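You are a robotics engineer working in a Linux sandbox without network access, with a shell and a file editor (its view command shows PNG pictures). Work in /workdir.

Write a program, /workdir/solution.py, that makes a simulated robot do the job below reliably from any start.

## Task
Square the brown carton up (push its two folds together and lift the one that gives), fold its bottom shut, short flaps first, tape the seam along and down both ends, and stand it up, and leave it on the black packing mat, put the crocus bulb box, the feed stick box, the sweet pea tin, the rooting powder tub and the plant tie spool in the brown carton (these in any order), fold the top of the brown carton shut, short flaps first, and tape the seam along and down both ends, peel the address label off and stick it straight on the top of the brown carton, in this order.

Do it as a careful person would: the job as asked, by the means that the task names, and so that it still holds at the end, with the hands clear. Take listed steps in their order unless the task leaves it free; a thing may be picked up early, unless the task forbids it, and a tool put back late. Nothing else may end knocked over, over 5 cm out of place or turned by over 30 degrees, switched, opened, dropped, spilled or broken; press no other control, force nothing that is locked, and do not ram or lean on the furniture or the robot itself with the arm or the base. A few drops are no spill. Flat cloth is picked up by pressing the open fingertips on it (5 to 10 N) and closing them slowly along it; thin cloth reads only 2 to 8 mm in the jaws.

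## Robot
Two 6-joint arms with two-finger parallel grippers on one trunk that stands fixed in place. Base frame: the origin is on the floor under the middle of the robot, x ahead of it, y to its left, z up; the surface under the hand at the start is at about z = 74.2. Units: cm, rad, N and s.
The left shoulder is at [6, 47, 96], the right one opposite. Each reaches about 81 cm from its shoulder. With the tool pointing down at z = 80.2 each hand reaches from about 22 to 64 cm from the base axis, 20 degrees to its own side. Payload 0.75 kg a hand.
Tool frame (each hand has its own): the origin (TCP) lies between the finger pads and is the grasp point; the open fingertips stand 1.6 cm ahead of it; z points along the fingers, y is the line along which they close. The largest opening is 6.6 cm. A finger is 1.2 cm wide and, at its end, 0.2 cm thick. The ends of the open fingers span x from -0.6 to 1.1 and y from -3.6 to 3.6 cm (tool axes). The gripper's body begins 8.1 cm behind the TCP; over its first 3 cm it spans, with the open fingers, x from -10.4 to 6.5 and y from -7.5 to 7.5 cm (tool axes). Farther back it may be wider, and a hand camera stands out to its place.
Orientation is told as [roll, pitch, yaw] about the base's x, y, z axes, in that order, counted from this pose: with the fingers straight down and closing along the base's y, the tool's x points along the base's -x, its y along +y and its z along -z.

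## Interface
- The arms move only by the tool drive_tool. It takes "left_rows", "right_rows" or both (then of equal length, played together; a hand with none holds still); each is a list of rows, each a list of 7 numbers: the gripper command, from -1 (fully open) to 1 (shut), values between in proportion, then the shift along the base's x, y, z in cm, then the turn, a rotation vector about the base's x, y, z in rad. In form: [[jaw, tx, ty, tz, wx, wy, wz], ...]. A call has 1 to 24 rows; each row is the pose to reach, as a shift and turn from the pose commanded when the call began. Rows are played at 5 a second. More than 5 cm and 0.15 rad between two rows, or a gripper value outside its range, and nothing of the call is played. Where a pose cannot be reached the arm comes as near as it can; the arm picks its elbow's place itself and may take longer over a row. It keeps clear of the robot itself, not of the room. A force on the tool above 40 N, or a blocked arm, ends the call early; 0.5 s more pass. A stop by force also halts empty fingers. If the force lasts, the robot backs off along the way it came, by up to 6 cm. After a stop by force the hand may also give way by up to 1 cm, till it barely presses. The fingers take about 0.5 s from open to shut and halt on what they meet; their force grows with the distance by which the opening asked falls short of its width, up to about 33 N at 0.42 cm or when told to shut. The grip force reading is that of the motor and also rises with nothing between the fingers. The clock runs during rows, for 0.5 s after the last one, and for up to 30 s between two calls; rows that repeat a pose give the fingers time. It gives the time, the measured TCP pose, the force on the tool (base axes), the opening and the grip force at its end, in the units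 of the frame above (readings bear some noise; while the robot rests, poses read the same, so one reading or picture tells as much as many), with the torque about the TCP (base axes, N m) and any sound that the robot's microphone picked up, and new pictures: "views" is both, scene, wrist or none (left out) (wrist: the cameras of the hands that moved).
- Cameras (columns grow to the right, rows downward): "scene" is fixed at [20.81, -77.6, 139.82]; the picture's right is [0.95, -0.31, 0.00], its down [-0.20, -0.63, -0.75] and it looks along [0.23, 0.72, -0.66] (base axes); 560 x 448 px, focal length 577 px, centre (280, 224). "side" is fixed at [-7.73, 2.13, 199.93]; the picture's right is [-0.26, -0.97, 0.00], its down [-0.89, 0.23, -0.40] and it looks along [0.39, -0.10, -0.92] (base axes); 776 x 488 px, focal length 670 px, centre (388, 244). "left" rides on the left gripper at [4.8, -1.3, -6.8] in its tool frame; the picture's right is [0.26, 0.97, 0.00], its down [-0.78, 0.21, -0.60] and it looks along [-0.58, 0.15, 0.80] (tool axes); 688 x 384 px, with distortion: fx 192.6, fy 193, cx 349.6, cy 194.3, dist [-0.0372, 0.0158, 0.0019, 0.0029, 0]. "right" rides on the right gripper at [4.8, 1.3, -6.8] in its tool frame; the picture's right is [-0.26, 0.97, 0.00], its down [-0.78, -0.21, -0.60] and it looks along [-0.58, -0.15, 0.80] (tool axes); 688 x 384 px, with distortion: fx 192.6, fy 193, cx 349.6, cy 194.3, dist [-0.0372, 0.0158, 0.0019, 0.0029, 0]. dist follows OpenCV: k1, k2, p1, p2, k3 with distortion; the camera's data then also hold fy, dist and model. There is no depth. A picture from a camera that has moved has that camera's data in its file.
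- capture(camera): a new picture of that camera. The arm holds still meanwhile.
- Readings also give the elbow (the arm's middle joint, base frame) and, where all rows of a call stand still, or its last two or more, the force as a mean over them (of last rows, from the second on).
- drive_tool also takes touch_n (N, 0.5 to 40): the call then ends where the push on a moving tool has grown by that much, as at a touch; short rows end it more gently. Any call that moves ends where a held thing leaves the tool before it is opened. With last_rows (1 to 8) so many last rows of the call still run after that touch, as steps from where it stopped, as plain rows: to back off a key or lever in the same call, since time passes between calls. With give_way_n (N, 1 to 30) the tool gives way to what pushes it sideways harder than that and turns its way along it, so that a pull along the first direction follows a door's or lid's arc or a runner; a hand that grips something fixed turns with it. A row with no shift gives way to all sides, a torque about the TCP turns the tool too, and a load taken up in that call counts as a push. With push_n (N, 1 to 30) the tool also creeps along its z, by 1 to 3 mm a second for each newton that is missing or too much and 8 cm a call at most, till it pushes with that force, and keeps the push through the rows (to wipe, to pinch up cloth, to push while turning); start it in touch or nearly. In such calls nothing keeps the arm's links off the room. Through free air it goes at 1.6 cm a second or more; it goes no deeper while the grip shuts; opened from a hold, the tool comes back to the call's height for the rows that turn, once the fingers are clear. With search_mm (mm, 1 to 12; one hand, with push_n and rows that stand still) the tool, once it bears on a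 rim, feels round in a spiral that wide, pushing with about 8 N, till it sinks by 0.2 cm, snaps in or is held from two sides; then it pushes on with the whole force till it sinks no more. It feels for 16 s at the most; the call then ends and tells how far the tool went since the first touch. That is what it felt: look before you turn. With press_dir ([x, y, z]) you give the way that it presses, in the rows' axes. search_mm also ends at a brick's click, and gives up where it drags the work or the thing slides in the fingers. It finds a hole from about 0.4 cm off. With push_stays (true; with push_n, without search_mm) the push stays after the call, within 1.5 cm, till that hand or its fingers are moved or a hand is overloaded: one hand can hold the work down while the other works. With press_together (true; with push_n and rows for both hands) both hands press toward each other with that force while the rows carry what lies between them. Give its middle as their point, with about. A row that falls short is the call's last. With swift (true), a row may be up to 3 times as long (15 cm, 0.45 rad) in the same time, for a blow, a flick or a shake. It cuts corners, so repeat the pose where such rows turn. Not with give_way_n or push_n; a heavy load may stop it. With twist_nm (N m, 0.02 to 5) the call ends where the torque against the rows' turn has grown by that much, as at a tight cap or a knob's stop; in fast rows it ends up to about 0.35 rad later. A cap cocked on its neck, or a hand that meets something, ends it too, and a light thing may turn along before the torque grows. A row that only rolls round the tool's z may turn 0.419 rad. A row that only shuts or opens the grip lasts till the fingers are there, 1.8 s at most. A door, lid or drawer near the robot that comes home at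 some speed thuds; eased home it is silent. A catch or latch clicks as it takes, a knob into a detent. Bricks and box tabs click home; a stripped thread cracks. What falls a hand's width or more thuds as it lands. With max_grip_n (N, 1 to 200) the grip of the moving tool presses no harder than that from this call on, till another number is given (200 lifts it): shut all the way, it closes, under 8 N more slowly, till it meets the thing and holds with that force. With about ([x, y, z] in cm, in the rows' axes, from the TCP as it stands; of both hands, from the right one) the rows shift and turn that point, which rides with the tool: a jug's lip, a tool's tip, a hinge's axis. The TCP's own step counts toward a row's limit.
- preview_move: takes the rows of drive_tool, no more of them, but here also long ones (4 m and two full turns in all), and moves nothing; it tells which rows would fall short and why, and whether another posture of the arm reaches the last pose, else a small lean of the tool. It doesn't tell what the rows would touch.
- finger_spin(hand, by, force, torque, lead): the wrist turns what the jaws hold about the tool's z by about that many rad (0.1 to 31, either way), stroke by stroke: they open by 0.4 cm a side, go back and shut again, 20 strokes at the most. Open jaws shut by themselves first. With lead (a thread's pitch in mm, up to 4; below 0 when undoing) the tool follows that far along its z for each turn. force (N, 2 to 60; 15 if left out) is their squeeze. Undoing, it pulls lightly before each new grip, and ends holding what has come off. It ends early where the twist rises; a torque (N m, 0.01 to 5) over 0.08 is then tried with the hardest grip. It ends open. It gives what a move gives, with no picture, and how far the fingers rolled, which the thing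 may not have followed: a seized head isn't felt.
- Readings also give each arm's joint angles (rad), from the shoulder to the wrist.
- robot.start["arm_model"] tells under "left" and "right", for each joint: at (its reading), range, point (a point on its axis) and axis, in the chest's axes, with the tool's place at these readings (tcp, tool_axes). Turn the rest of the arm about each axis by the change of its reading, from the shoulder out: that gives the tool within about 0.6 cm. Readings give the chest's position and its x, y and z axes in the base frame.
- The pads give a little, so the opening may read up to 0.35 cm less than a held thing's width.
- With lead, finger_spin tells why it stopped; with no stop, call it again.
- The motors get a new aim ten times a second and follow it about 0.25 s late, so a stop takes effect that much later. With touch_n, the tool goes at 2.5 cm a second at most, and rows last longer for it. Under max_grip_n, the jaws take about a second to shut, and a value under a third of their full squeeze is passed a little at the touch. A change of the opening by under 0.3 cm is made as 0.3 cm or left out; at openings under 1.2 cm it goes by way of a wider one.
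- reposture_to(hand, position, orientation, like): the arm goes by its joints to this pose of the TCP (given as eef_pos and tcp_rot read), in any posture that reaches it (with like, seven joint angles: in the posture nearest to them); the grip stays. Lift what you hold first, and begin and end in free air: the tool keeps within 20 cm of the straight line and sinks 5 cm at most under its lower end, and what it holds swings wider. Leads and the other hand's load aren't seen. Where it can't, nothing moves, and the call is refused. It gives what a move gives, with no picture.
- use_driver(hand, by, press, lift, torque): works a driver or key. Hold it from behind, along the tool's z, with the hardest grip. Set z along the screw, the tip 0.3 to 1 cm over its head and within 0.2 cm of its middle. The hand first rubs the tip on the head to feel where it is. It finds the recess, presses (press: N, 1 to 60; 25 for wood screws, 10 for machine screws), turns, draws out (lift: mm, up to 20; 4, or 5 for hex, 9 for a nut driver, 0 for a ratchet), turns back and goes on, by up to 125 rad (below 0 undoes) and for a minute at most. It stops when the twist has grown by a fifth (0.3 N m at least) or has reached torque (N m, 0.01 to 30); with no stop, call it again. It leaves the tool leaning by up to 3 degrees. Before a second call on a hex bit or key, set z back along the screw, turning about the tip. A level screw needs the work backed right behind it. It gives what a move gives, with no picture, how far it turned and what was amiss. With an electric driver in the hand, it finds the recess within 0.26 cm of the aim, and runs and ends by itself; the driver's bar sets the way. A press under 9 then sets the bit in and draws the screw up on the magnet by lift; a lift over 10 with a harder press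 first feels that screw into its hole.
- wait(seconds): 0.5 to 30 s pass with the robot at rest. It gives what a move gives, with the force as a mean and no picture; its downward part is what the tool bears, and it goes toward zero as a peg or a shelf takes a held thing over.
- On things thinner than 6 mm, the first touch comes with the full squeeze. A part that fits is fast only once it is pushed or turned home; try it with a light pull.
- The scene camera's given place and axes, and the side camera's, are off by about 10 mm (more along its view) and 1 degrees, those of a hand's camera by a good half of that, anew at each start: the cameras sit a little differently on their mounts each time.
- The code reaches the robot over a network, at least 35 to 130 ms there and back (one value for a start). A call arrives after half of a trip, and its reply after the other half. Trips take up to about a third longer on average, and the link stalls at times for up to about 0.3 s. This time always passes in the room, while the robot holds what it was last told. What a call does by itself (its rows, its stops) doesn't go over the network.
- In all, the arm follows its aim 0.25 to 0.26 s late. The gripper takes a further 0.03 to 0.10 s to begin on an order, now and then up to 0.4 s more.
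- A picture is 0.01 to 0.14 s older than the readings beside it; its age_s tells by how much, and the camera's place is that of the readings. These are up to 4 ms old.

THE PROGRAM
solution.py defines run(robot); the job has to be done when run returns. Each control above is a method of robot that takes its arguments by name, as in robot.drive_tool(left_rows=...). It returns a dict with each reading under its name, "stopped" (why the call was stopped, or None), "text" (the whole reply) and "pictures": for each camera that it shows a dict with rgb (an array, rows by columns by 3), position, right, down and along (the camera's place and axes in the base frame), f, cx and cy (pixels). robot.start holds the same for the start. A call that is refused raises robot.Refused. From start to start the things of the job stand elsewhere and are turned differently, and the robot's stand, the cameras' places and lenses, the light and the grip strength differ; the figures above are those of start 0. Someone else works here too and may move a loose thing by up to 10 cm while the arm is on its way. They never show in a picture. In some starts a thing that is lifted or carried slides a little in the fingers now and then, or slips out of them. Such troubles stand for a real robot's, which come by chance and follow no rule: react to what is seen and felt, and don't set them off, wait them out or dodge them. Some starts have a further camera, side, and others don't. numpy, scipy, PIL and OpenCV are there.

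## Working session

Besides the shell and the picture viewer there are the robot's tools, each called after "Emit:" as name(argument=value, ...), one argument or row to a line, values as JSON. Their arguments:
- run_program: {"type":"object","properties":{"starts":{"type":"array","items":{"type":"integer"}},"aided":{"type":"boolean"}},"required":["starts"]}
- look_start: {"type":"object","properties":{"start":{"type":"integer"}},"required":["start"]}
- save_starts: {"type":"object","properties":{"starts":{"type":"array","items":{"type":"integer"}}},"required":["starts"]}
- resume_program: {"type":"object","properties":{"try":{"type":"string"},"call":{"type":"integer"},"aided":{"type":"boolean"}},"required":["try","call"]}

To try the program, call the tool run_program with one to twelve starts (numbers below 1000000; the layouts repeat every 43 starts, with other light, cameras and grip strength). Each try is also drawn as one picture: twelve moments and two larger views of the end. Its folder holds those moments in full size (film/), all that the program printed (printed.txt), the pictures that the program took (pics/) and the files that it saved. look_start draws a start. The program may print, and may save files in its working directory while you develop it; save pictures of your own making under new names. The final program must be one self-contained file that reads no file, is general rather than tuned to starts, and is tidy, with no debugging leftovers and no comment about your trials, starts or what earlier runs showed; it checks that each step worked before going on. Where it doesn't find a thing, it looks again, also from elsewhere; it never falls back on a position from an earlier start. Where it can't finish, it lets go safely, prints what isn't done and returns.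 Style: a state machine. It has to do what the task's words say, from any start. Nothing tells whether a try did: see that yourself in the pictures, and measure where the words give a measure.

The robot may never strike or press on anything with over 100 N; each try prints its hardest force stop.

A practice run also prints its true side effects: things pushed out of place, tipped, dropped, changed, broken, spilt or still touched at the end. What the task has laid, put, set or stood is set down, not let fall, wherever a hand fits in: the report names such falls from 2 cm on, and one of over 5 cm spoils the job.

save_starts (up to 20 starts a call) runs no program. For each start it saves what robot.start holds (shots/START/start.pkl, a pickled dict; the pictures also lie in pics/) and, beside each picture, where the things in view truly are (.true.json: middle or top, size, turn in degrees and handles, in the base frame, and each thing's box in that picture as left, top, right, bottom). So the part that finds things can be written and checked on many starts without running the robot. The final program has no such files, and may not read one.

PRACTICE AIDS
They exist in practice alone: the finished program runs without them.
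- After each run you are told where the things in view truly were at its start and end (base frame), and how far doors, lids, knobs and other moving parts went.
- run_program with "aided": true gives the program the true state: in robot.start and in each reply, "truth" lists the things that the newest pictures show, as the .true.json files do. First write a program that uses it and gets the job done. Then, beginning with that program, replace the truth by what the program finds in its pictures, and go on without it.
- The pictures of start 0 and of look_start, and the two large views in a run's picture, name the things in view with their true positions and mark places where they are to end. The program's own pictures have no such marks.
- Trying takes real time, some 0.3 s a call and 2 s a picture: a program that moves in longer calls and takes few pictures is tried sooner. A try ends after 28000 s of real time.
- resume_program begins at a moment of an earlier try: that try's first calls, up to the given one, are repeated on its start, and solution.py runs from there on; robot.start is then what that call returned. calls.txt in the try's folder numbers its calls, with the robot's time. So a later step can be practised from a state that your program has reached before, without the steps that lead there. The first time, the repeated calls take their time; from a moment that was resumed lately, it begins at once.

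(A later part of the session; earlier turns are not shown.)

```bash
cd /workdir && ls && wc -l src/* dev/*.py | tail -80 && cat src/10_geometry.py src/20_arms.py
```

```text
__pycache__
cal
dev
dev2
mk
pics
runs
shots
solution.py
src
start0
tmp
tools
   162 src/10_geometry.py
   238 src/20_arms.py
   132 src/30_routes.py
   228 src/40_cameras.py
   170 src/50_vision.py
   171 src/60_things.py
   186 src/70_job.py
    38 dev/base0.py
    72 dev/bot0.py
    85 dev/bot1.py
   113 dev/bot2.py
   144 dev/bot3.py
    17 dev/cam.py
    20 dev/e1.py
    17 dev/e10.py
    20 dev/e11.py
    21 dev/e12.py
    12 dev/e13.py
    27 dev/e14.py
     7 dev/e15.py
    13 dev/e16.py
    12 dev/e17.py
    20 dev/e18.py
    12 dev/e19.py
    23 dev/e2.py
     8 dev/e20.py
    21 dev/e21.py
     2 dev/e22.py
     7 dev/e23.py
     9 dev/e24.py
    20 dev/e25.py
    11 dev/e26.py
    23 dev/e27.py
    23 dev/e28.py
     9 dev/e29.py
    32 dev/e3.py
    33 dev/e30.py
    11 dev/e31.py
     6 dev/e32.py
    10 dev/e33.py
    12 dev/e34.py
    11 dev/e35.py
    17 dev/e36.py
     6 dev/e37.py
    21 dev/e38.py
    14 dev/e39.py
    30 dev/e4.py
    14 dev/e40.py
     8 dev/e41.py
     8 dev/e42.py
    23 dev/e43.py
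    10 dev/e44.py
    12 dev/e45.py
     8 dev/e46.py
    13 dev/e47.py
    10 dev/e48.py
    17 dev/e49.py
    18 dev/e5.py
    38 dev/e6.py
    18 dev/e7.py
    15 dev/e8.py
    21 dev/e9.py
    66 dev/fl.py
    40 dev/gun.py
    48 dev/kin.py
    13 dev/lb.py
    58 dev/ov.py
    96 dev/plan.py
    52 dev/sq.py
    11 dev/tp.py
    13 dev/wrap.py
  2926 total
"""Set up a flat carton, tape its bottom, pack it, tape its top and label it, with two arms.

Units are cm, N and s. Angles are in degrees, except those of the joints and rotation vectors.
The file goes from geometry over arm control and vision to the state machine of the job.
"""
from collections import namedtuple

import cv2
import numpy as np
from scipy.spatial.transform import Rotation

# ---------------------------------------------------------------------------- geometry

X, Y, Z = np.eye(3)
ZERO = np.zeros(3)
DOWN = np.diag([-1.0, 1.0, -1.0])       # the tool's axes with the fingers straight down


class Failed(Exception):
    """A step did not work."""


class Unreachable(Failed):
    """An arm has no way to a pose."""


def vec(*values):
    return np.array(values, float)


def norm(v):
    return float(np.linalg.norm(v))


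def unit(v):
    return np.asarray(v, float) / norm(v)


def cos(angle):
    return np.cos(np.radians(angle))


def sin(angle):
    return np.sin(np.radians(angle))


def wrap(angle, period=360.0):
    return (angle + period / 2) % period - period / 2


def azimuth(angle):
    """The level direction at that angle from the x axis."""
    return vec(cos(angle), sin(angle), 0)


def heading(v):
    return float(np.degrees(np.arctan2(v[1], v[0])))


def at_height(point, z):
    return vec(point[0], point[1], z)


def rotation(rotvec):
    return cv2.Rodrigues(np.asarray(rotvec, float))[0]


def rotvec_of(matrix):
    return Rotation.from_matrix(matrix).as_rotvec()


def about(axis, angle):
    return rotation(unit(axis) * np.radians(angle))


def frame(z, x):
    """Axes whose z is given and whose x is as near to the given one as it can be."""
    z = unit(z)
    x = unit(x - z * (x @ z))
    return np.column_stack([x, np.cross(z, x), z])


def leaning(side, angle, camera):
    """Tool axes with the fingers down, the hand leaning to `side` and its camera toward `camera`."""
    return frame(-Z * cos(angle) - side * sin(angle), camera)


def between(a, b, share):
    """The pose that lies by that share on the way from pose a to pose b."""
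    return a[0] + (b[0] - a[0]) * share, rotation(rotvec_of(b[1] @ a[1].T) * share) @ a[1]


# ---------------------------------------------------------------------------- kinematics

SIGN = {'left': -1.0, 'right': 1.0}
UPPER_ARM, FOREARM, HAND = vec(5.955, 0, 30), 30.0, 19.98
JOINT_RANGE = np.array([[-3.054, 3.054], [-1.815, 1.222], [0.035, 3.107],
                        [-3.054, 3.054], [-1.833, 2.199], [-3.054, 3.054]])
TIP = vec(0, 0, 1.6)                    # between the fingertips, in tool axes
FULL_WIDTH = 6.6


class Linkage:
    """The geometry of one arm: its shoulder's place and axes, and by how much its joints read too low."""

    def __init__(self, side):
        self.sign = SIGN[side]
        self.shoulder, self.axes, self.offset = vec(6, -47 * self.sign, 96), np.eye(3), np.zeros(6)

    def chain(self, q):
        """The TCP, the tool's axes, and each joint's axis and place, at the joint readings q."""
        s, q = self.sign, q + self.offset
        base = self.axes @ rotation(Z * s * q[0])
        upper = base @ rotation(Y * q[1])
        fore = upper @ rotation(Y * q[2])
        twisted = fore @ rotation(Z * s * q[3])
        tool = twisted @ rotation(Y * q[4]) @ rotation(Z * s * q[5])
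        elbow = self.shoulder + upper @ UPPER_ARM
        wrist = elbow + fore[:, 2] * FOREARM
        axes = np.array([s * base[:, 2], base[:, 1], base[:, 1], s * fore[:, 2], twisted[:, 1], s * tool[:, 2]])
        places = np.array([self.shoulder, self.shoulder, elbow, wrist, wrist, wrist])
        return wrist + tool[:, 2] * HAND, tool, axes, places

    def forward(self, q):
        return self.chain(q)[:2]

    def jacobian(self, q, point=ZERO):
        """How a point of the tool shifts and how the tool turns with each joint."""
        p, tool, axes, places = self.chain(q)
        return np.vstack([np.cross(axes, p + tool @ point - places).T, axes.T])

    def inverse(self, p, tool, near=None, bend=1):
        """Joint readings for a pose: those nearest to `near`, else those with the wrist bent as told."""
        s, upper, knee = self.sign, norm(UPPER_ARM), np.arctan2(UPPER_ARM[0], UPPER_ARM[2])
        wrist = (p - tool[:, 2] * HAND - self.shoulder) @ self.axes
        opening = (wrist @ wrist - upper ** 2 - FOREARM ** 2) / (2 * upper * FOREARM)
        if abs(opening) > 1:
            return None
        elbow = np.arccos(opening)
        swing = np.arctan2(wrist[1], wrist[0])
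        lift = (np.arctan2(np.hypot(wrist[0], wrist[1]), wrist[2])
                - np.arctan2(FOREARM * np.sin(elbow), upper + FOREARM * np.cos(elbow)))
        m = (self.axes @ rotation(Z * swing) @ rotation(Y * (lift + elbow))).T @ tool
        first = vec(s * swing, lift - knee, elbow + knee, s * np.arctan2(m[1, 2], m[0, 2]),
                    np.arccos(np.clip(m[2, 2], -1, 1)), s * np.arctan2(m[2, 1], -m[2, 0]))
        second = first * [1, 1, 1, 1, -1, 1] + [0, 0, 0, np.pi, 0, np.pi]
        both = [wrap(q - self.offset, 2 * np.pi) for q in (first, second)]
        if near is None:
            return both[0 if bend > 0 else 1]
        return min((near + wrap(q - near, 2 * np.pi) for q in both), key=lambda q: np.abs(q - near).sum())

    def posture(self, p, tool, bend):
        """Joint readings for a pose that keep away from limits and from a stretched elbow or wrist."""
        q = self.inverse(p, tool, bend=bend)
        return q if margin(q) > 0.05 and q[2] > 0.55 and q[4] * bend > 0.2 else None


def margin(q):
    """How far the joints are from the ends of their ranges."""
    return -1.0 if q is None else min((q - JOINT_RANGE[:, 0]).min(), (JOINT_RANGE[:, 1] - q).min())


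# ---------------------------------------------------------------------------- arm control

STIFFNESS = vec(86, 265, 227, 70, 75, 15)                   # of the joints, N m / rad
FRICTION = {'left': vec(.0051, .0098, .0083, .0025, .0022, .006),       # by which they trail, rad
            'right': vec(.0062, .0062, .0098, .0025, .0022, .003)}
SAG = {'left': vec(.007, .002, .009, .001), 'right': vec(.0005, -.0005, .006, .0027)}
SOFTNESS = vec(1, 1, 1, 3.3, 3, 3)
ROW_SHIFT, ROW_TURN, ROWS = 4.9, 0.147, 24

Goal = namedtuple('Goal', 'place tool opening point', defaults=(FULL_WIDTH, TIP))


class Arm:
    """One arm: where it truly is, where it should be, and the command that brings it there.

    The arm is built a little differently from what the robot is told, sags, and trails by friction.
    All poses here are true ones; only `aim`, the pose last commanded, is in the robot's own terms.
    """

    def __init__(self, side, reply):
        self.side = side
        self.told, self.true = Linkage(side), Linkage(side)
        self.bias = np.zeros(6)         # what is left of the trailing, learned in free air
        self.drift = np.zeros(6)        # the way each joint last went, -1 to 1
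        self.point = TIP                # of the tool: places and forces are told for it
        self.empty_hand()
        self.read(reply)
        self.opening = self.width
        self.restart()

    def empty_hand(self):
        self.load, self.carried = (0.0, ZERO), np.zeros((0, 4))

    def read(self, reply):
        def reading(name):
            return np.array(reply[self.side + '_' + name], float)
        tool = Rotation.from_euler('xyz', reading('tcp_rot')).as_matrix() @ DOWN
        coarse = np.delete(reading('joint angles'), 2)
        fine = self.told.inverse(reading('eef_pos'), tool, coarse)
        self.q = fine if fine is not None and norm(fine - coarse) < 0.05 else coarse
        self.p, self.tool = self.true.forward(self.q)
        self.width, self.grip = float(reading('gripper_width')), float(reading('gripper_force'))
        self.push = norm(reading('contact_force'))

    def restart(self, aim=None):
        """Go on from where the arm stands, under a command that may be only roughly known."""
        self.aim, self.unsure = aim or self.told.forward(self.q), aim is None
        self.goal, self.goal_q, self.force = (self.p, self.tool), self.q.copy(), ZERO
        self.drift = np.zeros(6)

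    def correct(self, change):
        """Take in a change of the joints' offsets and of the shoulder's place and axes."""
        true = self.true
        true.offset, true.shoulder = true.offset + change[:6], true.shoulder + change[6:9]
        true.axes = rotation(change[9:]) @ true.axes
        (self.p, self.tool), self.goal = true.forward(self.q), true.forward(self.goal_q)

    def learn(self):
        """Put down to the model whatever the arm, resting in free air, is off its goal."""
        error = self.q - self.goal_q
        if self.unsure:
            self.aim = self.told.forward(self.told.inverse(*self.aim, self.q) + error)
        else:
            self.bias = self.bias + error
        self.goal_q, self.unsure = self.q.copy(), False

    @property
    def bend(self):
        return np.sign(self.goal_q[4])

    @property
    def at(self):
        return self.p + self.tool @ self.point

    @property
    def wanted(self):
        return self.goal[0] + self.goal[1] @ self.point

    def posture(self, p, tool, bend=None):
        q = self.true.posture(p, tool, bend or self.bend)
        if q is None:
            raise Unreachable('the %s arm cannot reach %s' % (self.side, p.round()))
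        return q

    def sag(self, q):
        p, tool, axes, places = self.true.chain(q)
        masses = np.array([places[2], places[3], places[3] + 10 * tool[:, 2],
                           places[3] + 10 * tool[:, 0], p + tool @ self.load[1]])
        levers = (np.cross(masses[:, None] - places, -Z) * axes).sum(2) / 30
        levers[0, 2:] = levers[1, 3:] = 0
        return SOFTNESS * (np.r_[SAG[self.side], self.load[0]] @ levers)

    def line(self, *stops, step=3.0, opening=None):
        """Rows (opening, TCP, axes, force) that lead the tool's point straight through the stops.

        A stop is (place, axes, force); what is None or left out stays as it was.
        """
        opening = self.opening if opening is None else opening
        old, point, rows = (self.wanted, self.goal[1], self.force), self.point, []
        for stop in stops:
            new = [was if now is None else now for was, now in zip(old, (*stop, None, None))]
            turn = norm(rotvec_of(new[1] @ old[1].T))
            count = int(max((norm(new[0] - old[0]) + turn * norm(point)) / step, turn / 0.1,
                            norm(new[2] - old[2]) / 4) - 1e-6) + 1
            for share in np.arange(1, count + 1) / count:
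                place, tool = between(old, new, share)
                rows.append((opening, place - tool @ point, tool, old[2] + (new[2] - old[2]) * share))
            old = new
        return rows

    def commands(self, rows):
        """For each row the pose to command, and the arm's state after it."""
        q, drift, bias, result = self.goal_q, self.drift, self.bias, []
        for opening, p, tool, force in rows:
            last, q = q, self.true.inverse(p, tool, q)
            if margin(q) < 0:
                raise Unreachable('the %s arm cannot reach %s' % (self.side, p.round()))
            drift = np.clip(drift + (q - last) / 0.0015, -1, 1)
            bias = bias * np.exp(-norm(q - last) / 1.2)
            press = self.true.jacobian(q, self.point)[:3].T @ force / 100 / STIFFNESS
            aim = self.told.forward(q - bias - self.sag(q) + FRICTION[self.side] * drift + press)
            result.append(dict(aim=aim, opening=opening, goal=(p, tool), goal_q=q, drift=drift, bias=bias,
                               force=force))
        return result


class Robot:
    """The two arms, moved in true coordinates."""

    def __init__(self, link):
        self.link = link
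        self.left, self.right = self.arms = [Arm(side, link.start) for side in SIGN]
        self.room = {}                  # obstacles by name
        self.sounds = ''

    def other(self, arm):
        return self.left if arm is self.right else self.right

    def call(self, control, **arguments):
        reply = getattr(self.link, control)(**arguments)
        if 'left_eef_pos' in reply:
            for arm in self.arms:
                arm.read(reply)
        self.sounds += str(reply.get('heard') or '')
        return reply

    def play(self, paths, free=()):
        """Play rows on one or both arms. `free` names those that end in free air. False if stopped."""
        length = max(map(len, paths.values()))
        plans = [arm.commands(rows + rows[-1:] * (length - len(rows))) for arm, rows in paths.items()]
        steps, last = [], [arm.aim for arm in paths]
        for states in zip(*plans):
            count = 1 + int(max(max(norm(state['aim'][0] - was[0]) / ROW_SHIFT,
                                    norm(rotvec_of(state['aim'][1] @ was[1].T)) / ROW_TURN)
                                for state, was in zip(states, last)))
            steps += [[dict(state, aim=between(was, state['aim'], k / count)) for state, was in zip(states, last)]
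                      for k in range(1, count + 1)]
            last = [state['aim'] for state in states]
        for first in range(0, len(steps), ROWS):
            batch = dict(zip(paths, zip(*steps[first:first + ROWS])))
            reply = self.call('drive_tool', **{arm.side + '_rows': [
                [self.jaw(state['opening']), *(state['aim'][0] - arm.aim[0]).tolist(),
                 *rotvec_of(state['aim'][1] @ arm.aim[1].T).tolist()] for state in states]
                for arm, states in batch.items()})
            for arm, states in batch.items():
                vars(arm).update(states[-1])
            if reply['stopped'] or any('out of reach' in key for key in reply):
                for arm in paths:
                    arm.restart()
                return False
        for arm in free:
            arm.learn()
        return True

    @staticmethod
    def jaw(opening):
        return float(np.clip(1 - 2 * opening / FULL_WIDTH, -1, 1))

    def move(self, arm, *stops, touching=False, **options):
        """Lead one hand through the stops; see Arm.line."""
        return self.play({arm: arm.line(*stops, **options)}, free=() if touching else [arm])

    def move_both(self, stops, touching=False, **options):
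        """Lead both hands through their stops, which the function `stops` gives for an arm."""
        return self.play({arm: arm.line(*stops(arm), **options) for arm in self.arms},
                         free=() if touching else self.arms)

    def shift(self, arm, way, **options):
        return self.move(arm, (arm.wanted + way, None, ZERO), **options)

    def settle(self, *arms, within=0.12, times=2):
        """Correct what the arms, in free air, are still off their goals."""
        for _ in range(times):
            off = [arm for arm in arms if norm(arm.at - arm.wanted) > within]
            if off:
                self.play({arm: [(arm.opening, *arm.goal, arm.force)] for arm in off}, free=off)

    def set_opening(self, arm, opening, rows=1):
        arm.opening = opening
        self.call('drive_tool', **{arm.side + '_rows': [[self.jaw(opening), 0, 0, 0, 0, 0, 0]] * rows})

    def wait(self, seconds):
        self.call('wait', seconds=seconds)

    def reposture(self, arm, p, tool, bend):
        """Swing the arm by its joints to a pose, with the wrist bent the given way."""
        q = arm.posture(p, tool, bend)
        aim = arm.told.forward(q - arm.sag(q))
        self.call('reposture_to', hand=arm.side, position=aim[0].tolist(), like=np.insert(q, 2, 0).tolist(),
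                  orientation=Rotation.from_matrix(aim[1] @ DOWN).as_euler('xyz').tolist())
        arm.restart(aim)
        arm.bias = arm.q - q

    def planner(self, arm, opening, other_q=None, skip=(), bulk=None):
        other = self.other(arm)
        other_q = other.goal_q if other_q is None else other_q
        return Planner(arm.true, np.vstack([hand_balls(opening), arm.carried if bulk is None else bulk]),
                       [solid for name, solid in self.room.items() if name not in skip],
                       arm_balls(other.true, other_q, np.vstack([hand_balls(other.width), other.carried])))

    def travel(self, goals, skip=(), speed=1.0, gap=2.0):
        """Bring hands to {arm: Goal} round all obstacles, together where that is safe."""
        paths, balls, ends = {}, [], {}
        for arm, (place, tool, opening, point) in goals.items():
            ends[arm], arm.point = arm.posture(place - tool @ point, tool), point
            planner = self.planner(arm, max(arm.width, opening), ends.get(self.other(arm)), skip)
            way = timed(arm.true, planner.route(arm.goal_q, ends[arm], gap), speed)
            paths[arm] = [(opening, *arm.true.forward(q), ZERO) for q in way]
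            balls.append([arm_balls(arm.true, q, planner.hand) for q in way])
        together = False
        if len(balls) == 2:
            gaps = [ball_gap(*(b[min(k, len(b) - 1)] for b in balls)) for k in range(max(map(len, balls)))]
            together = min(gaps) > min(4, gaps[0] - 0.2, gaps[-1] - 0.2)
        for part in [paths] if together else [{arm: rows} for arm, rows in paths.items()]:
            if not self.play(part, free=part):
                raise Failed('an arm was stopped on its way')
```

```bash
cd /workdir && cat src/30_routes.py src/40_cameras.py
```

```text
# ---------------------------------------------------------------------------- routes

BODY_BALLS = np.array([[x, y, -9.8, 1.8] for x in (-2, 2) for y in (-5.9, -3, 0, 3, 5.9)]
                      + [[-5.3, 0, -11.5, 2.6], [-8, 1, -11, 2.6], [-8, -1, -11, 2.6], [4.6, 0, -8.6, 2.1],
                         [0, 0, -13, 3.2], [0, 0, -16.5, 3.2], [0, 0, -20, 3.6]])
CUBE = np.array([[x, y, z] for x in (-.5, .5) for y in (-.5, .5) for z in (-.5, .5)])
FINGER_BALLS = np.array([[0, .2, 1, .7], [-.1, .55, -.8, 1.1], [-.3, 1, -3.2, 1.7], [-.5, 1.4, -6.2, 2.2]])


class Solid:
    """A box or cylinder to keep clear of."""

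    def __init__(self, centre, size, axes=np.eye(3), round=False):
        self.centre, self.half, self.axes, self.round = vec(*centre), vec(*size) / 2, axes, round

    def corners(self, spare=0.0):
        return self.centre + (2 * CUBE * (self.half + spare)) @ self.axes.T

    def distance(self, points):
        p = np.abs((points - self.centre) @ self.axes)
        d = p - self.half
        if self.round:
            d = np.stack([np.hypot(p[..., 0], p[..., 1]) - self.half[0], d[..., 2]], -1)
        return np.linalg.norm(np.maximum(d, 0), axis=-1) + np.minimum(d.max(-1), 0)


class Solids(list):
    def distance(self, points):
        return np.min([solid.distance(points) for solid in self], 0)


def hand_balls(opening):
    """Balls (x, y, z, radius) that cover the hand, in tool axes."""
    finger = FINGER_BALLS + [0, opening / 2, 0, 0]
    return np.vstack([finger, finger * [1, -1, 1, 1], BODY_BALLS])


def arm_balls(linkage, q, hand):
    """Balls that cover the hand and the arm at joint angles q."""
    p, tool, _, (shoulder, _, elbow, wrist, _, _) = linkage.chain(q)
    shares = np.linspace(0, 1, 7)[1:, None]
    links = np.vstack([wrist + (elbow - wrist) * shares, elbow + (shoulder - elbow) * shares[:4]])
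    return np.vstack([np.c_[p + hand[:, :3] @ tool.T, hand[:, 3]], np.c_[links, np.full(len(links), 3.6)]])


def ball_gap(a, b):
    """The least distance between the balls a, or each set of them, and the balls b."""
    return (np.linalg.norm(a[..., None, :3] - b[:, :3], axis=-1) - a[..., 3:] - b[:, 3]).min((-2, -1))


class Planner:
    """Finds a way for one arm between solids and past the other arm."""

    def __init__(self, linkage, hand, solids, other_arm):
        self.linkage, self.hand, self.solids, self.other_arm = linkage, hand, solids, other_arm
        self.need = 0.0

    def clearance(self, way):
        """For each posture, its distance from each solid and, last, from the other arm."""
        balls = np.array([arm_balls(self.linkage, q, self.hand) for q in way])
        gaps = [(solid.distance(balls[..., :3]) - balls[..., 3]).min(1) for solid in self.solids]
        return np.array(gaps + [ball_gap(balls, self.other_arm) - 1.0]).T

    def is_clear(self, way):
        return way is not None and (self.clearance(way) > self.need).all()

    def straight(self, start, end):
        a, b, way = self.linkage.forward(start), self.linkage.forward(end), [start]
        count = int(max(norm(b[0] - a[0]) / 2, norm(rotvec_of(b[1] @ a[1].T)) / 0.08)) + 1
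        for share in np.arange(1, count + 1) / count:
            q = self.linkage.inverse(*between(a, b, share), way[-1])
            if margin(q) < 0.04 or q[4] * np.sign(start[4]) < 0.2 or np.abs(q - way[-1]).max() > 0.25:
                return None
            way.append(q)
        return np.array(way) if np.abs(way[-1] - end).max() < 0.01 else None

    def leg(self, start, end):
        """A clear way that is straight for the hand or else for the joints, or None."""
        way = self.straight(start, end)
        if self.is_clear(way):
            return way
        way = np.linspace(start, end, int(np.abs((end - start) * [1, 1, 1, .5, .6, .4]).max() / 0.05) + 2)
        return way if self.is_clear(way) else None

    def route(self, start, end, gap):
        """Postures from start to end; where no single leg does, two trees are grown toward each other."""
        self.need = np.minimum(gap, self.clearance([start, end]).min(0) - 0.15)
        way = self.leg(start, end)
        if way is not None:
            return way
        rng, trees, found = np.random.default_rng(0), [[start[None]], [end[None]]], []
        for attempt in range(800):
            tree, other = trees[attempt % 2], trees[1 - attempt % 2]
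            stem = tree[rng.integers(len(tree))]
            share = rng.uniform(0, 0.6) * (rng.random() < 0.7)
            p, tool = self.linkage.forward(stem[-1] + share * (other[0][0] - stem[-1]))
            q = self.linkage.posture(p + (rng.normal(size=3) + 0.8 * Z) * rng.uniform(2, 9),
                                     rotation(rng.normal(size=3) * 0.15) @ tool, np.sign(start[4]))
            twig = self.leg(stem[-1], q) if q is not None and self.is_clear([q]) else None
            if twig is None:
                continue
            tree.append(np.vstack([stem, twig[1:]]))
            for far in (other[0], min(other, key=lambda branch: norm(branch[-1] - q))):
                bridge = self.leg(q, far[-1])
                if bridge is not None:
                    way = np.vstack([tree[-1], bridge[1:], far[-2::-1]])
                    found.append(way[::-1] if attempt % 2 else way)
                    break
            if len(found) >= 4:
                break
        if not found:
            raise Unreachable('an arm finds no way')
        way = min(found, key=len)
        for _ in range(12):
            i, j = sorted(rng.integers(len(way), size=2))
            cut = self.leg(way[i], way[j]) if j > i + 3 else None
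            if cut is not None and len(cut) <= j - i:
                way = np.vstack([way[:i], cut, way[j + 1:]])
        return way


def timed(linkage, way, speed):
    """Space the postures of a way one row apart, with a gentle start and end."""
    poses = [linkage.forward(q) for q in way]
    times = np.r_[0, np.cumsum([max(norm(b[0] - a[0]) / 4.0, norm(rotvec_of(b[1] @ a[1].T)) / 0.125,
                                    np.abs(change).max() / 0.16) / speed
                                for a, b, change in zip(poses, poses[1:], np.diff(way, axis=0))])]
    pace = np.r_[0.5, np.ones(int(times[-1])), 0.6, 0.25]
    return [vec(*(np.interp(t, times, way[:, joint]) for joint in range(6)))
            for t in np.cumsum(pace) / pace.sum() * times[-1]]


# ---------------------------------------------------------------------------- cameras

TABLE_Z, MAT_Z = 74.0, 74.2
STAND = Solid((0, 0, 76), (41, 120, 12))
FINGER_HULL = np.array([[x, y, z] for xs, ys, z in (((-.75, .75), (-.1, .4), 1.75), ((-4.5, 2.9), (-.1, 4), -8.1))
                        for x in xs for y in ys])


class View:
    """A picture without distortion, the camera that took it, and the part that the robot hides."""

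    def __init__(self, name, picture, arms):
        self.name = name
        self.matrix = np.array([[picture['f'], 0, picture['cx'] - 0.5],
                                [0, picture.get('fy', picture['f']), picture['cy'] - 0.5], [0, 0, 1]])
        distortion = np.array(picture.get('dist', np.zeros(5)), float)
        self.rgb = cv2.undistort(np.ascontiguousarray(picture['rgb']), self.matrix, distortion)
        self.size = self.rgb.shape[:2]
        self.inside = cv2.undistort(np.full(self.size, 255, np.uint8), self.matrix, distortion) == 255
        self.arms = {arm.side: (arm.true, arm.q, arm.width) for arm in arms}
        self.place = self.axes = self.open = self.gains = self.colours = None

    def homogeneous(self, points):
        return (points - self.place) @ (self.axes @ self.matrix.T)

    def pixels(self, points):
        h = self.homogeneous(points)
        return h[..., :2] / np.maximum(h[..., 2:], 1e-3)

    def own_rays(self, pixels):
        rays = np.concatenate([pixels, np.ones(pixels.shape[:-1] + (1,))], -1) @ np.linalg.inv(self.matrix).T
        return rays / np.linalg.norm(rays, axis=-1, keepdims=True)

    def on_level(self, pixels, z):
        """Where the pixels' rays meet the height z; far away if they don't."""
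        rays = self.own_rays(pixels) @ self.axes.T
        return self.place + rays * ((z - self.place[2]) / np.minimum(rays[..., 2:], -1e-3))

    def sample(self, image, points):
        """The image's values at those of the points that are in open view, and which these are."""
        u, v = self.pixels(points).round().astype(int).T
        seen = (u >= 0) & (v >= 0) & (u < self.size[1]) & (v < self.size[0]) & (self.homogeneous(points)[:, 2] > 1)
        seen[seen] = self.open[v[seen], u[seen]]
        return image[v[seen], u[seen]], seen

    def cover(self, mask, corners):
        """Set the mask where the convex hull of the corners shows."""
        shares = np.linspace(0, 1, 12)[:, None, None, None]
        points = (corners[:, None] * shares + corners * (1 - shares)).reshape(-1, 3)
        points = points[self.homogeneous(points)[:, 2] > 0.4]
        if len(points):
            cv2.fillConvexPoly(mask, cv2.convexHull(self.pixels(points).round().astype(np.int32)), 1)

    def mask_robot(self):
        hidden = np.zeros(self.size, np.uint8)
        self.cover(hidden, STAND.corners())
        for side, (linkage, q, width) in self.arms.items():
            p, tool, _, (shoulder, _, elbow, wrist, _, _) = linkage.chain(q)
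            for way in (1, -1):
                self.cover(hidden, p + ((FINGER_HULL + Y * width / 2) * [1, way, 1]) @ tool.T)
            if side != self.name:
                for x, y, z in (((-4, 4), 7.8, (-8, -12)), ((-10.8, 7), 3.8, (-7.5, -14)), ((3, 7), 3.8, (-6, -9))):
                    self.cover(hidden, p + np.array([[a, b, c] for a in x for b in (-y, y) for c in z]) @ tool.T)
                cube = np.vstack([np.eye(3), -np.eye(3), CUBE * 1.15])
                for a, b, radius in ((p - 15 * tool[:, 2], wrist, 4.6), (wrist, elbow, 5.2), (elbow, shoulder, 7)):
                    self.cover(hidden, np.vstack([a + radius * cube, b + radius * cube]))
        self.open = self.inside & (cv2.dilate(hidden, np.ones((5, 5))) == 0)


class Eyes:
    """Takes pictures and knows where the cameras truly are."""

    def __init__(self, robot):
        self.robot = robot
        self.mounts = {}                # a hand's camera in tool axes, a fixed one in the base frame
        for name, picture in robot.link.start['pictures'].items():
            place = vec(*picture['position'])
            axes = frame(picture['along'], vec(*picture['right']))
            for arm in robot.arms:
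                if arm.side == name:
                    place, axes = (place - arm.p) @ arm.tool, arm.tool.T @ axes
            self.mounts[name] = (place, axes)
        self.gains = {}                 # against each camera's colour cast

    def look(self, *names):
        views = [View(name, self.robot.call('capture', camera=name)['pictures'][name], self.robot.arms)
                 for name in names]
        return self.prepare(views)

    def prepare(self, views):
        for view in views:
            self.put(view)
            view.mask_robot()
            view.gains = self.gains.get(view.name)
        return views

    def put(self, view):
        """Place the view's camera. Returns how it shifts and turns with its mount, joints and shoulder."""
        view.place, view.axes = place, axes = self.mounts[view.name]
        if view.name not in SIGN:
            return np.eye(6)
        linkage, q, _ = view.arms[view.name]
        p, tool = linkage.forward(q)
        view.place, view.axes = p + tool @ place, tool @ axes
        by_shoulder = np.eye(6)
        by_shoulder[:3, 3:] = np.cross(np.eye(3), view.place - linkage.shoulder).T
        return np.hstack([np.kron(np.eye(2), tool), linkage.jacobian(q, place), by_shoulder])

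    def calibrate(self, views):
        """Adjust the arms' geometry and the camera mounts till the views agree on their common features.

        Returns for each camera how many of its features then agree.
        """
        view_of, point_of, rays = feature_tracks(views)
        spread = {name: np.repeat([0.5, 0.008, 0.04, 0.04, 0.4, 0.01] if name in SIGN else [1.2, 0.02], 3)
                  for name in self.mounts}
        ends = np.cumsum([len(values) for values in spread.values()])
        span = {name: slice(end - len(spread[name]), end) for name, end in zip(spread, ends)}
        prior = 1 / np.concatenate(list(spread.values())) ** 2
        total, points = np.zeros(len(prior)), None
        for turn in range(24):
            links = np.zeros((len(views), 6, len(prior)))
            for link, view in zip(links, views):
                link[:, span[view.name]] = self.put(view)
            places = np.array([view.place for view in views])[view_of]
            seen = np.einsum('kij,kj->ki', np.array([view.axes for view in views])[view_of], rays)
            focal = np.array([view.matrix[0, 0] for view in views])[view_of]
            if points is None:
                points = triangulate(point_of, places, seen)
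            change, points, errors = bundle_step(points, point_of, places, seen, focal, links[view_of],
                                                 prior, total, tolerance=max(0.6, 14 * 0.75 ** turn))
            total += change
            for name, (place, axes) in self.mounts.items():
                own = change[span[name]]
                self.mounts[name] = (place + own[:3], rotation(own[3:6]) @ axes)
            for arm in self.robot.arms:
                arm.correct(change[span[arm.side]][6:])
        self.prepare(views)
        self.gains = {name: colour_cast([view for view in views if view.name == name]) for name in self.mounts}
        self.prepare(views)
        names = np.array([view.name for view in views])[view_of]
        return {name: int(((names == name) & (errors < 1.5)).sum()) for name in self.mounts}


def features(view):
    """Rays and descriptors of the picture's SIFT features."""
    grey = cv2.createCLAHE(2.0, (4, 4)).apply(cv2.cvtColor(view.rgb, cv2.COLOR_RGB2GRAY))
    mask = cv2.erode(view.open.astype(np.uint8), np.ones((7, 7)))
    keys, descriptors = cv2.SIFT_create(0, 4, 0.025, 12, 1.3, enable_precise_upscale=True).detectAndCompute(grey, mask)
    best = np.argsort([-key.response for key in keys])[:1600]
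    descriptors = np.sqrt(descriptors[best] / descriptors[best].sum(1, keepdims=True))
    return view.own_rays(np.array([keys[k].pt for k in best])), descriptors


def matches(a, b, rays_a, descriptors_a, rays_b, descriptors_b):
    """Pairs of features that look alike and fit the geometry of the two views."""
    base = unit(b.place - a.place)
    seen_a, seen_b = (rays_a @ a.axes.T).astype(np.float32), (rays_b @ b.axes.T).astype(np.float32)
    normals = np.cross(base, seen_a).astype(np.float32)
    normals /= np.linalg.norm(normals, axis=1, keepdims=True)
    distance = 2 - 2 * descriptors_a @ descriptors_b.T
    distance[(np.abs(normals @ seen_b.T) > 0.13) | ((seen_a @ base)[:, None] < seen_b @ base - 0.13)] = 4
    i, j = np.arange(len(distance)), distance.argmin(1)
    mutual, best = distance.argmin(0)[j] == i, distance[i, j]
    distance[i, j] = 4
    good = mutual & (best < 0.68 * distance.min(1)) & (best < 0.3)
    i, j = i[good], j[good]
    if len(i) < 12:
        return []
    _, fits = cv2.findEssentialMat(rays_a[i, :2] / rays_a[i, 2:], rays_b[j, :2] / rays_b[j, 2:], np.eye(3),
                                   cv2.RANSAC, 0.99, 0.006, 100)
    return [] if fits is None or fits.sum() < 10 else list(zip(i[fits[:, 0] > 0], j[fits[:, 0] > 0]))


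def feature_tracks(views):
    """For each sighting of a feature that several views share: the view, the feature and the ray."""
    found, track_of = [features(view) for view in views], {}
    for a, first in enumerate(views):
        for b, second in enumerate(views[:a]):
            if norm(first.place - second.place) > 1:
                for i, j in matches(first, second, *found[a], *found[b]):
                    joined = track_of.get((a, i), {(a, i)}) | track_of.get((b, j), {(b, j)})
                    track_of.update(dict.fromkeys(joined, joined))
    tracks = [sorted(track) for key, track in track_of.items()
              if key == min(track) and len({view for view, _ in track}) == len(track)]
    if not tracks:
        raise Failed('the pictures have nothing in common')
    sightings = [(view, k, found[view][0][i]) for k, track in enumerate(tracks) for view, i in track]
    return [np.array(column) for column in zip(*sightings)]


def sum_by(index, values):
    total = np.zeros((index.max() + 1,) + values.shape[1:])
    np.add.at(total, index, values)
    return total


def triangulate(point_of, places, rays):
    across = np.eye(3) - rays[:, :, None] * rays[:, None]
    return np.linalg.solve(sum_by(point_of, across + 5e-4 * np.eye(3)),
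                           sum_by(point_of, across @ places[..., None] + 5e-4 * (places + 40 * rays)[..., None]))[..., 0]


def bundle_step(points, point_of, places, rays, focal, links, prior, total, tolerance):
    """One robust Gauss-Newton step of a bundle adjustment; points near the table are drawn onto it."""
    way = points[point_of] - places
    distance = np.linalg.norm(way, axis=1)
    way /= distance[:, None]
    misfit = (way - rays) * focal[:, None]
    errors = np.linalg.norm(misfit, axis=1)
    root = 1 / np.hypot(tolerance, errors)
    by_point = (np.eye(3) - way[:, :, None] * way[:, None]) * (root * focal / distance)[:, None, None]
    by_turn = np.cross(np.eye(3), rays[:, None]) * (root * focal)[:, None, None]
    by_model = np.concatenate([-by_point, by_turn], 2) @ links
    misfit *= root[:, None]
    height = points[:, 2] - TABLE_Z
    on_table = 0.3 / ((0.3 * tolerance) ** 2 + height ** 2) * (np.abs(height) < tolerance)
    inverses = np.linalg.inv(sum_by(point_of, by_point @ by_point) + 2e-3 * np.eye(3)
                             + on_table[:, None, None] * np.outer(Z, Z))
    pull = sum_by(point_of, by_point @ misfit[..., None])[..., 0] + (on_table * height)[:, None] * Z
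    coupling = sum_by(point_of, by_point @ by_model)
    reduced = (inverses @ coupling).reshape(-1, len(prior))
    by_model = by_model.reshape(-1, len(prior))
    change = -np.linalg.solve(by_model.T @ by_model - coupling.reshape(-1, len(prior)).T @ reduced + np.diag(prior),
                              by_model.T @ misfit.ravel() - reduced.T @ pull.ravel() + prior * total)
    return change, points - (inverses @ (pull + coupling @ change)[..., None])[..., 0], errors
```

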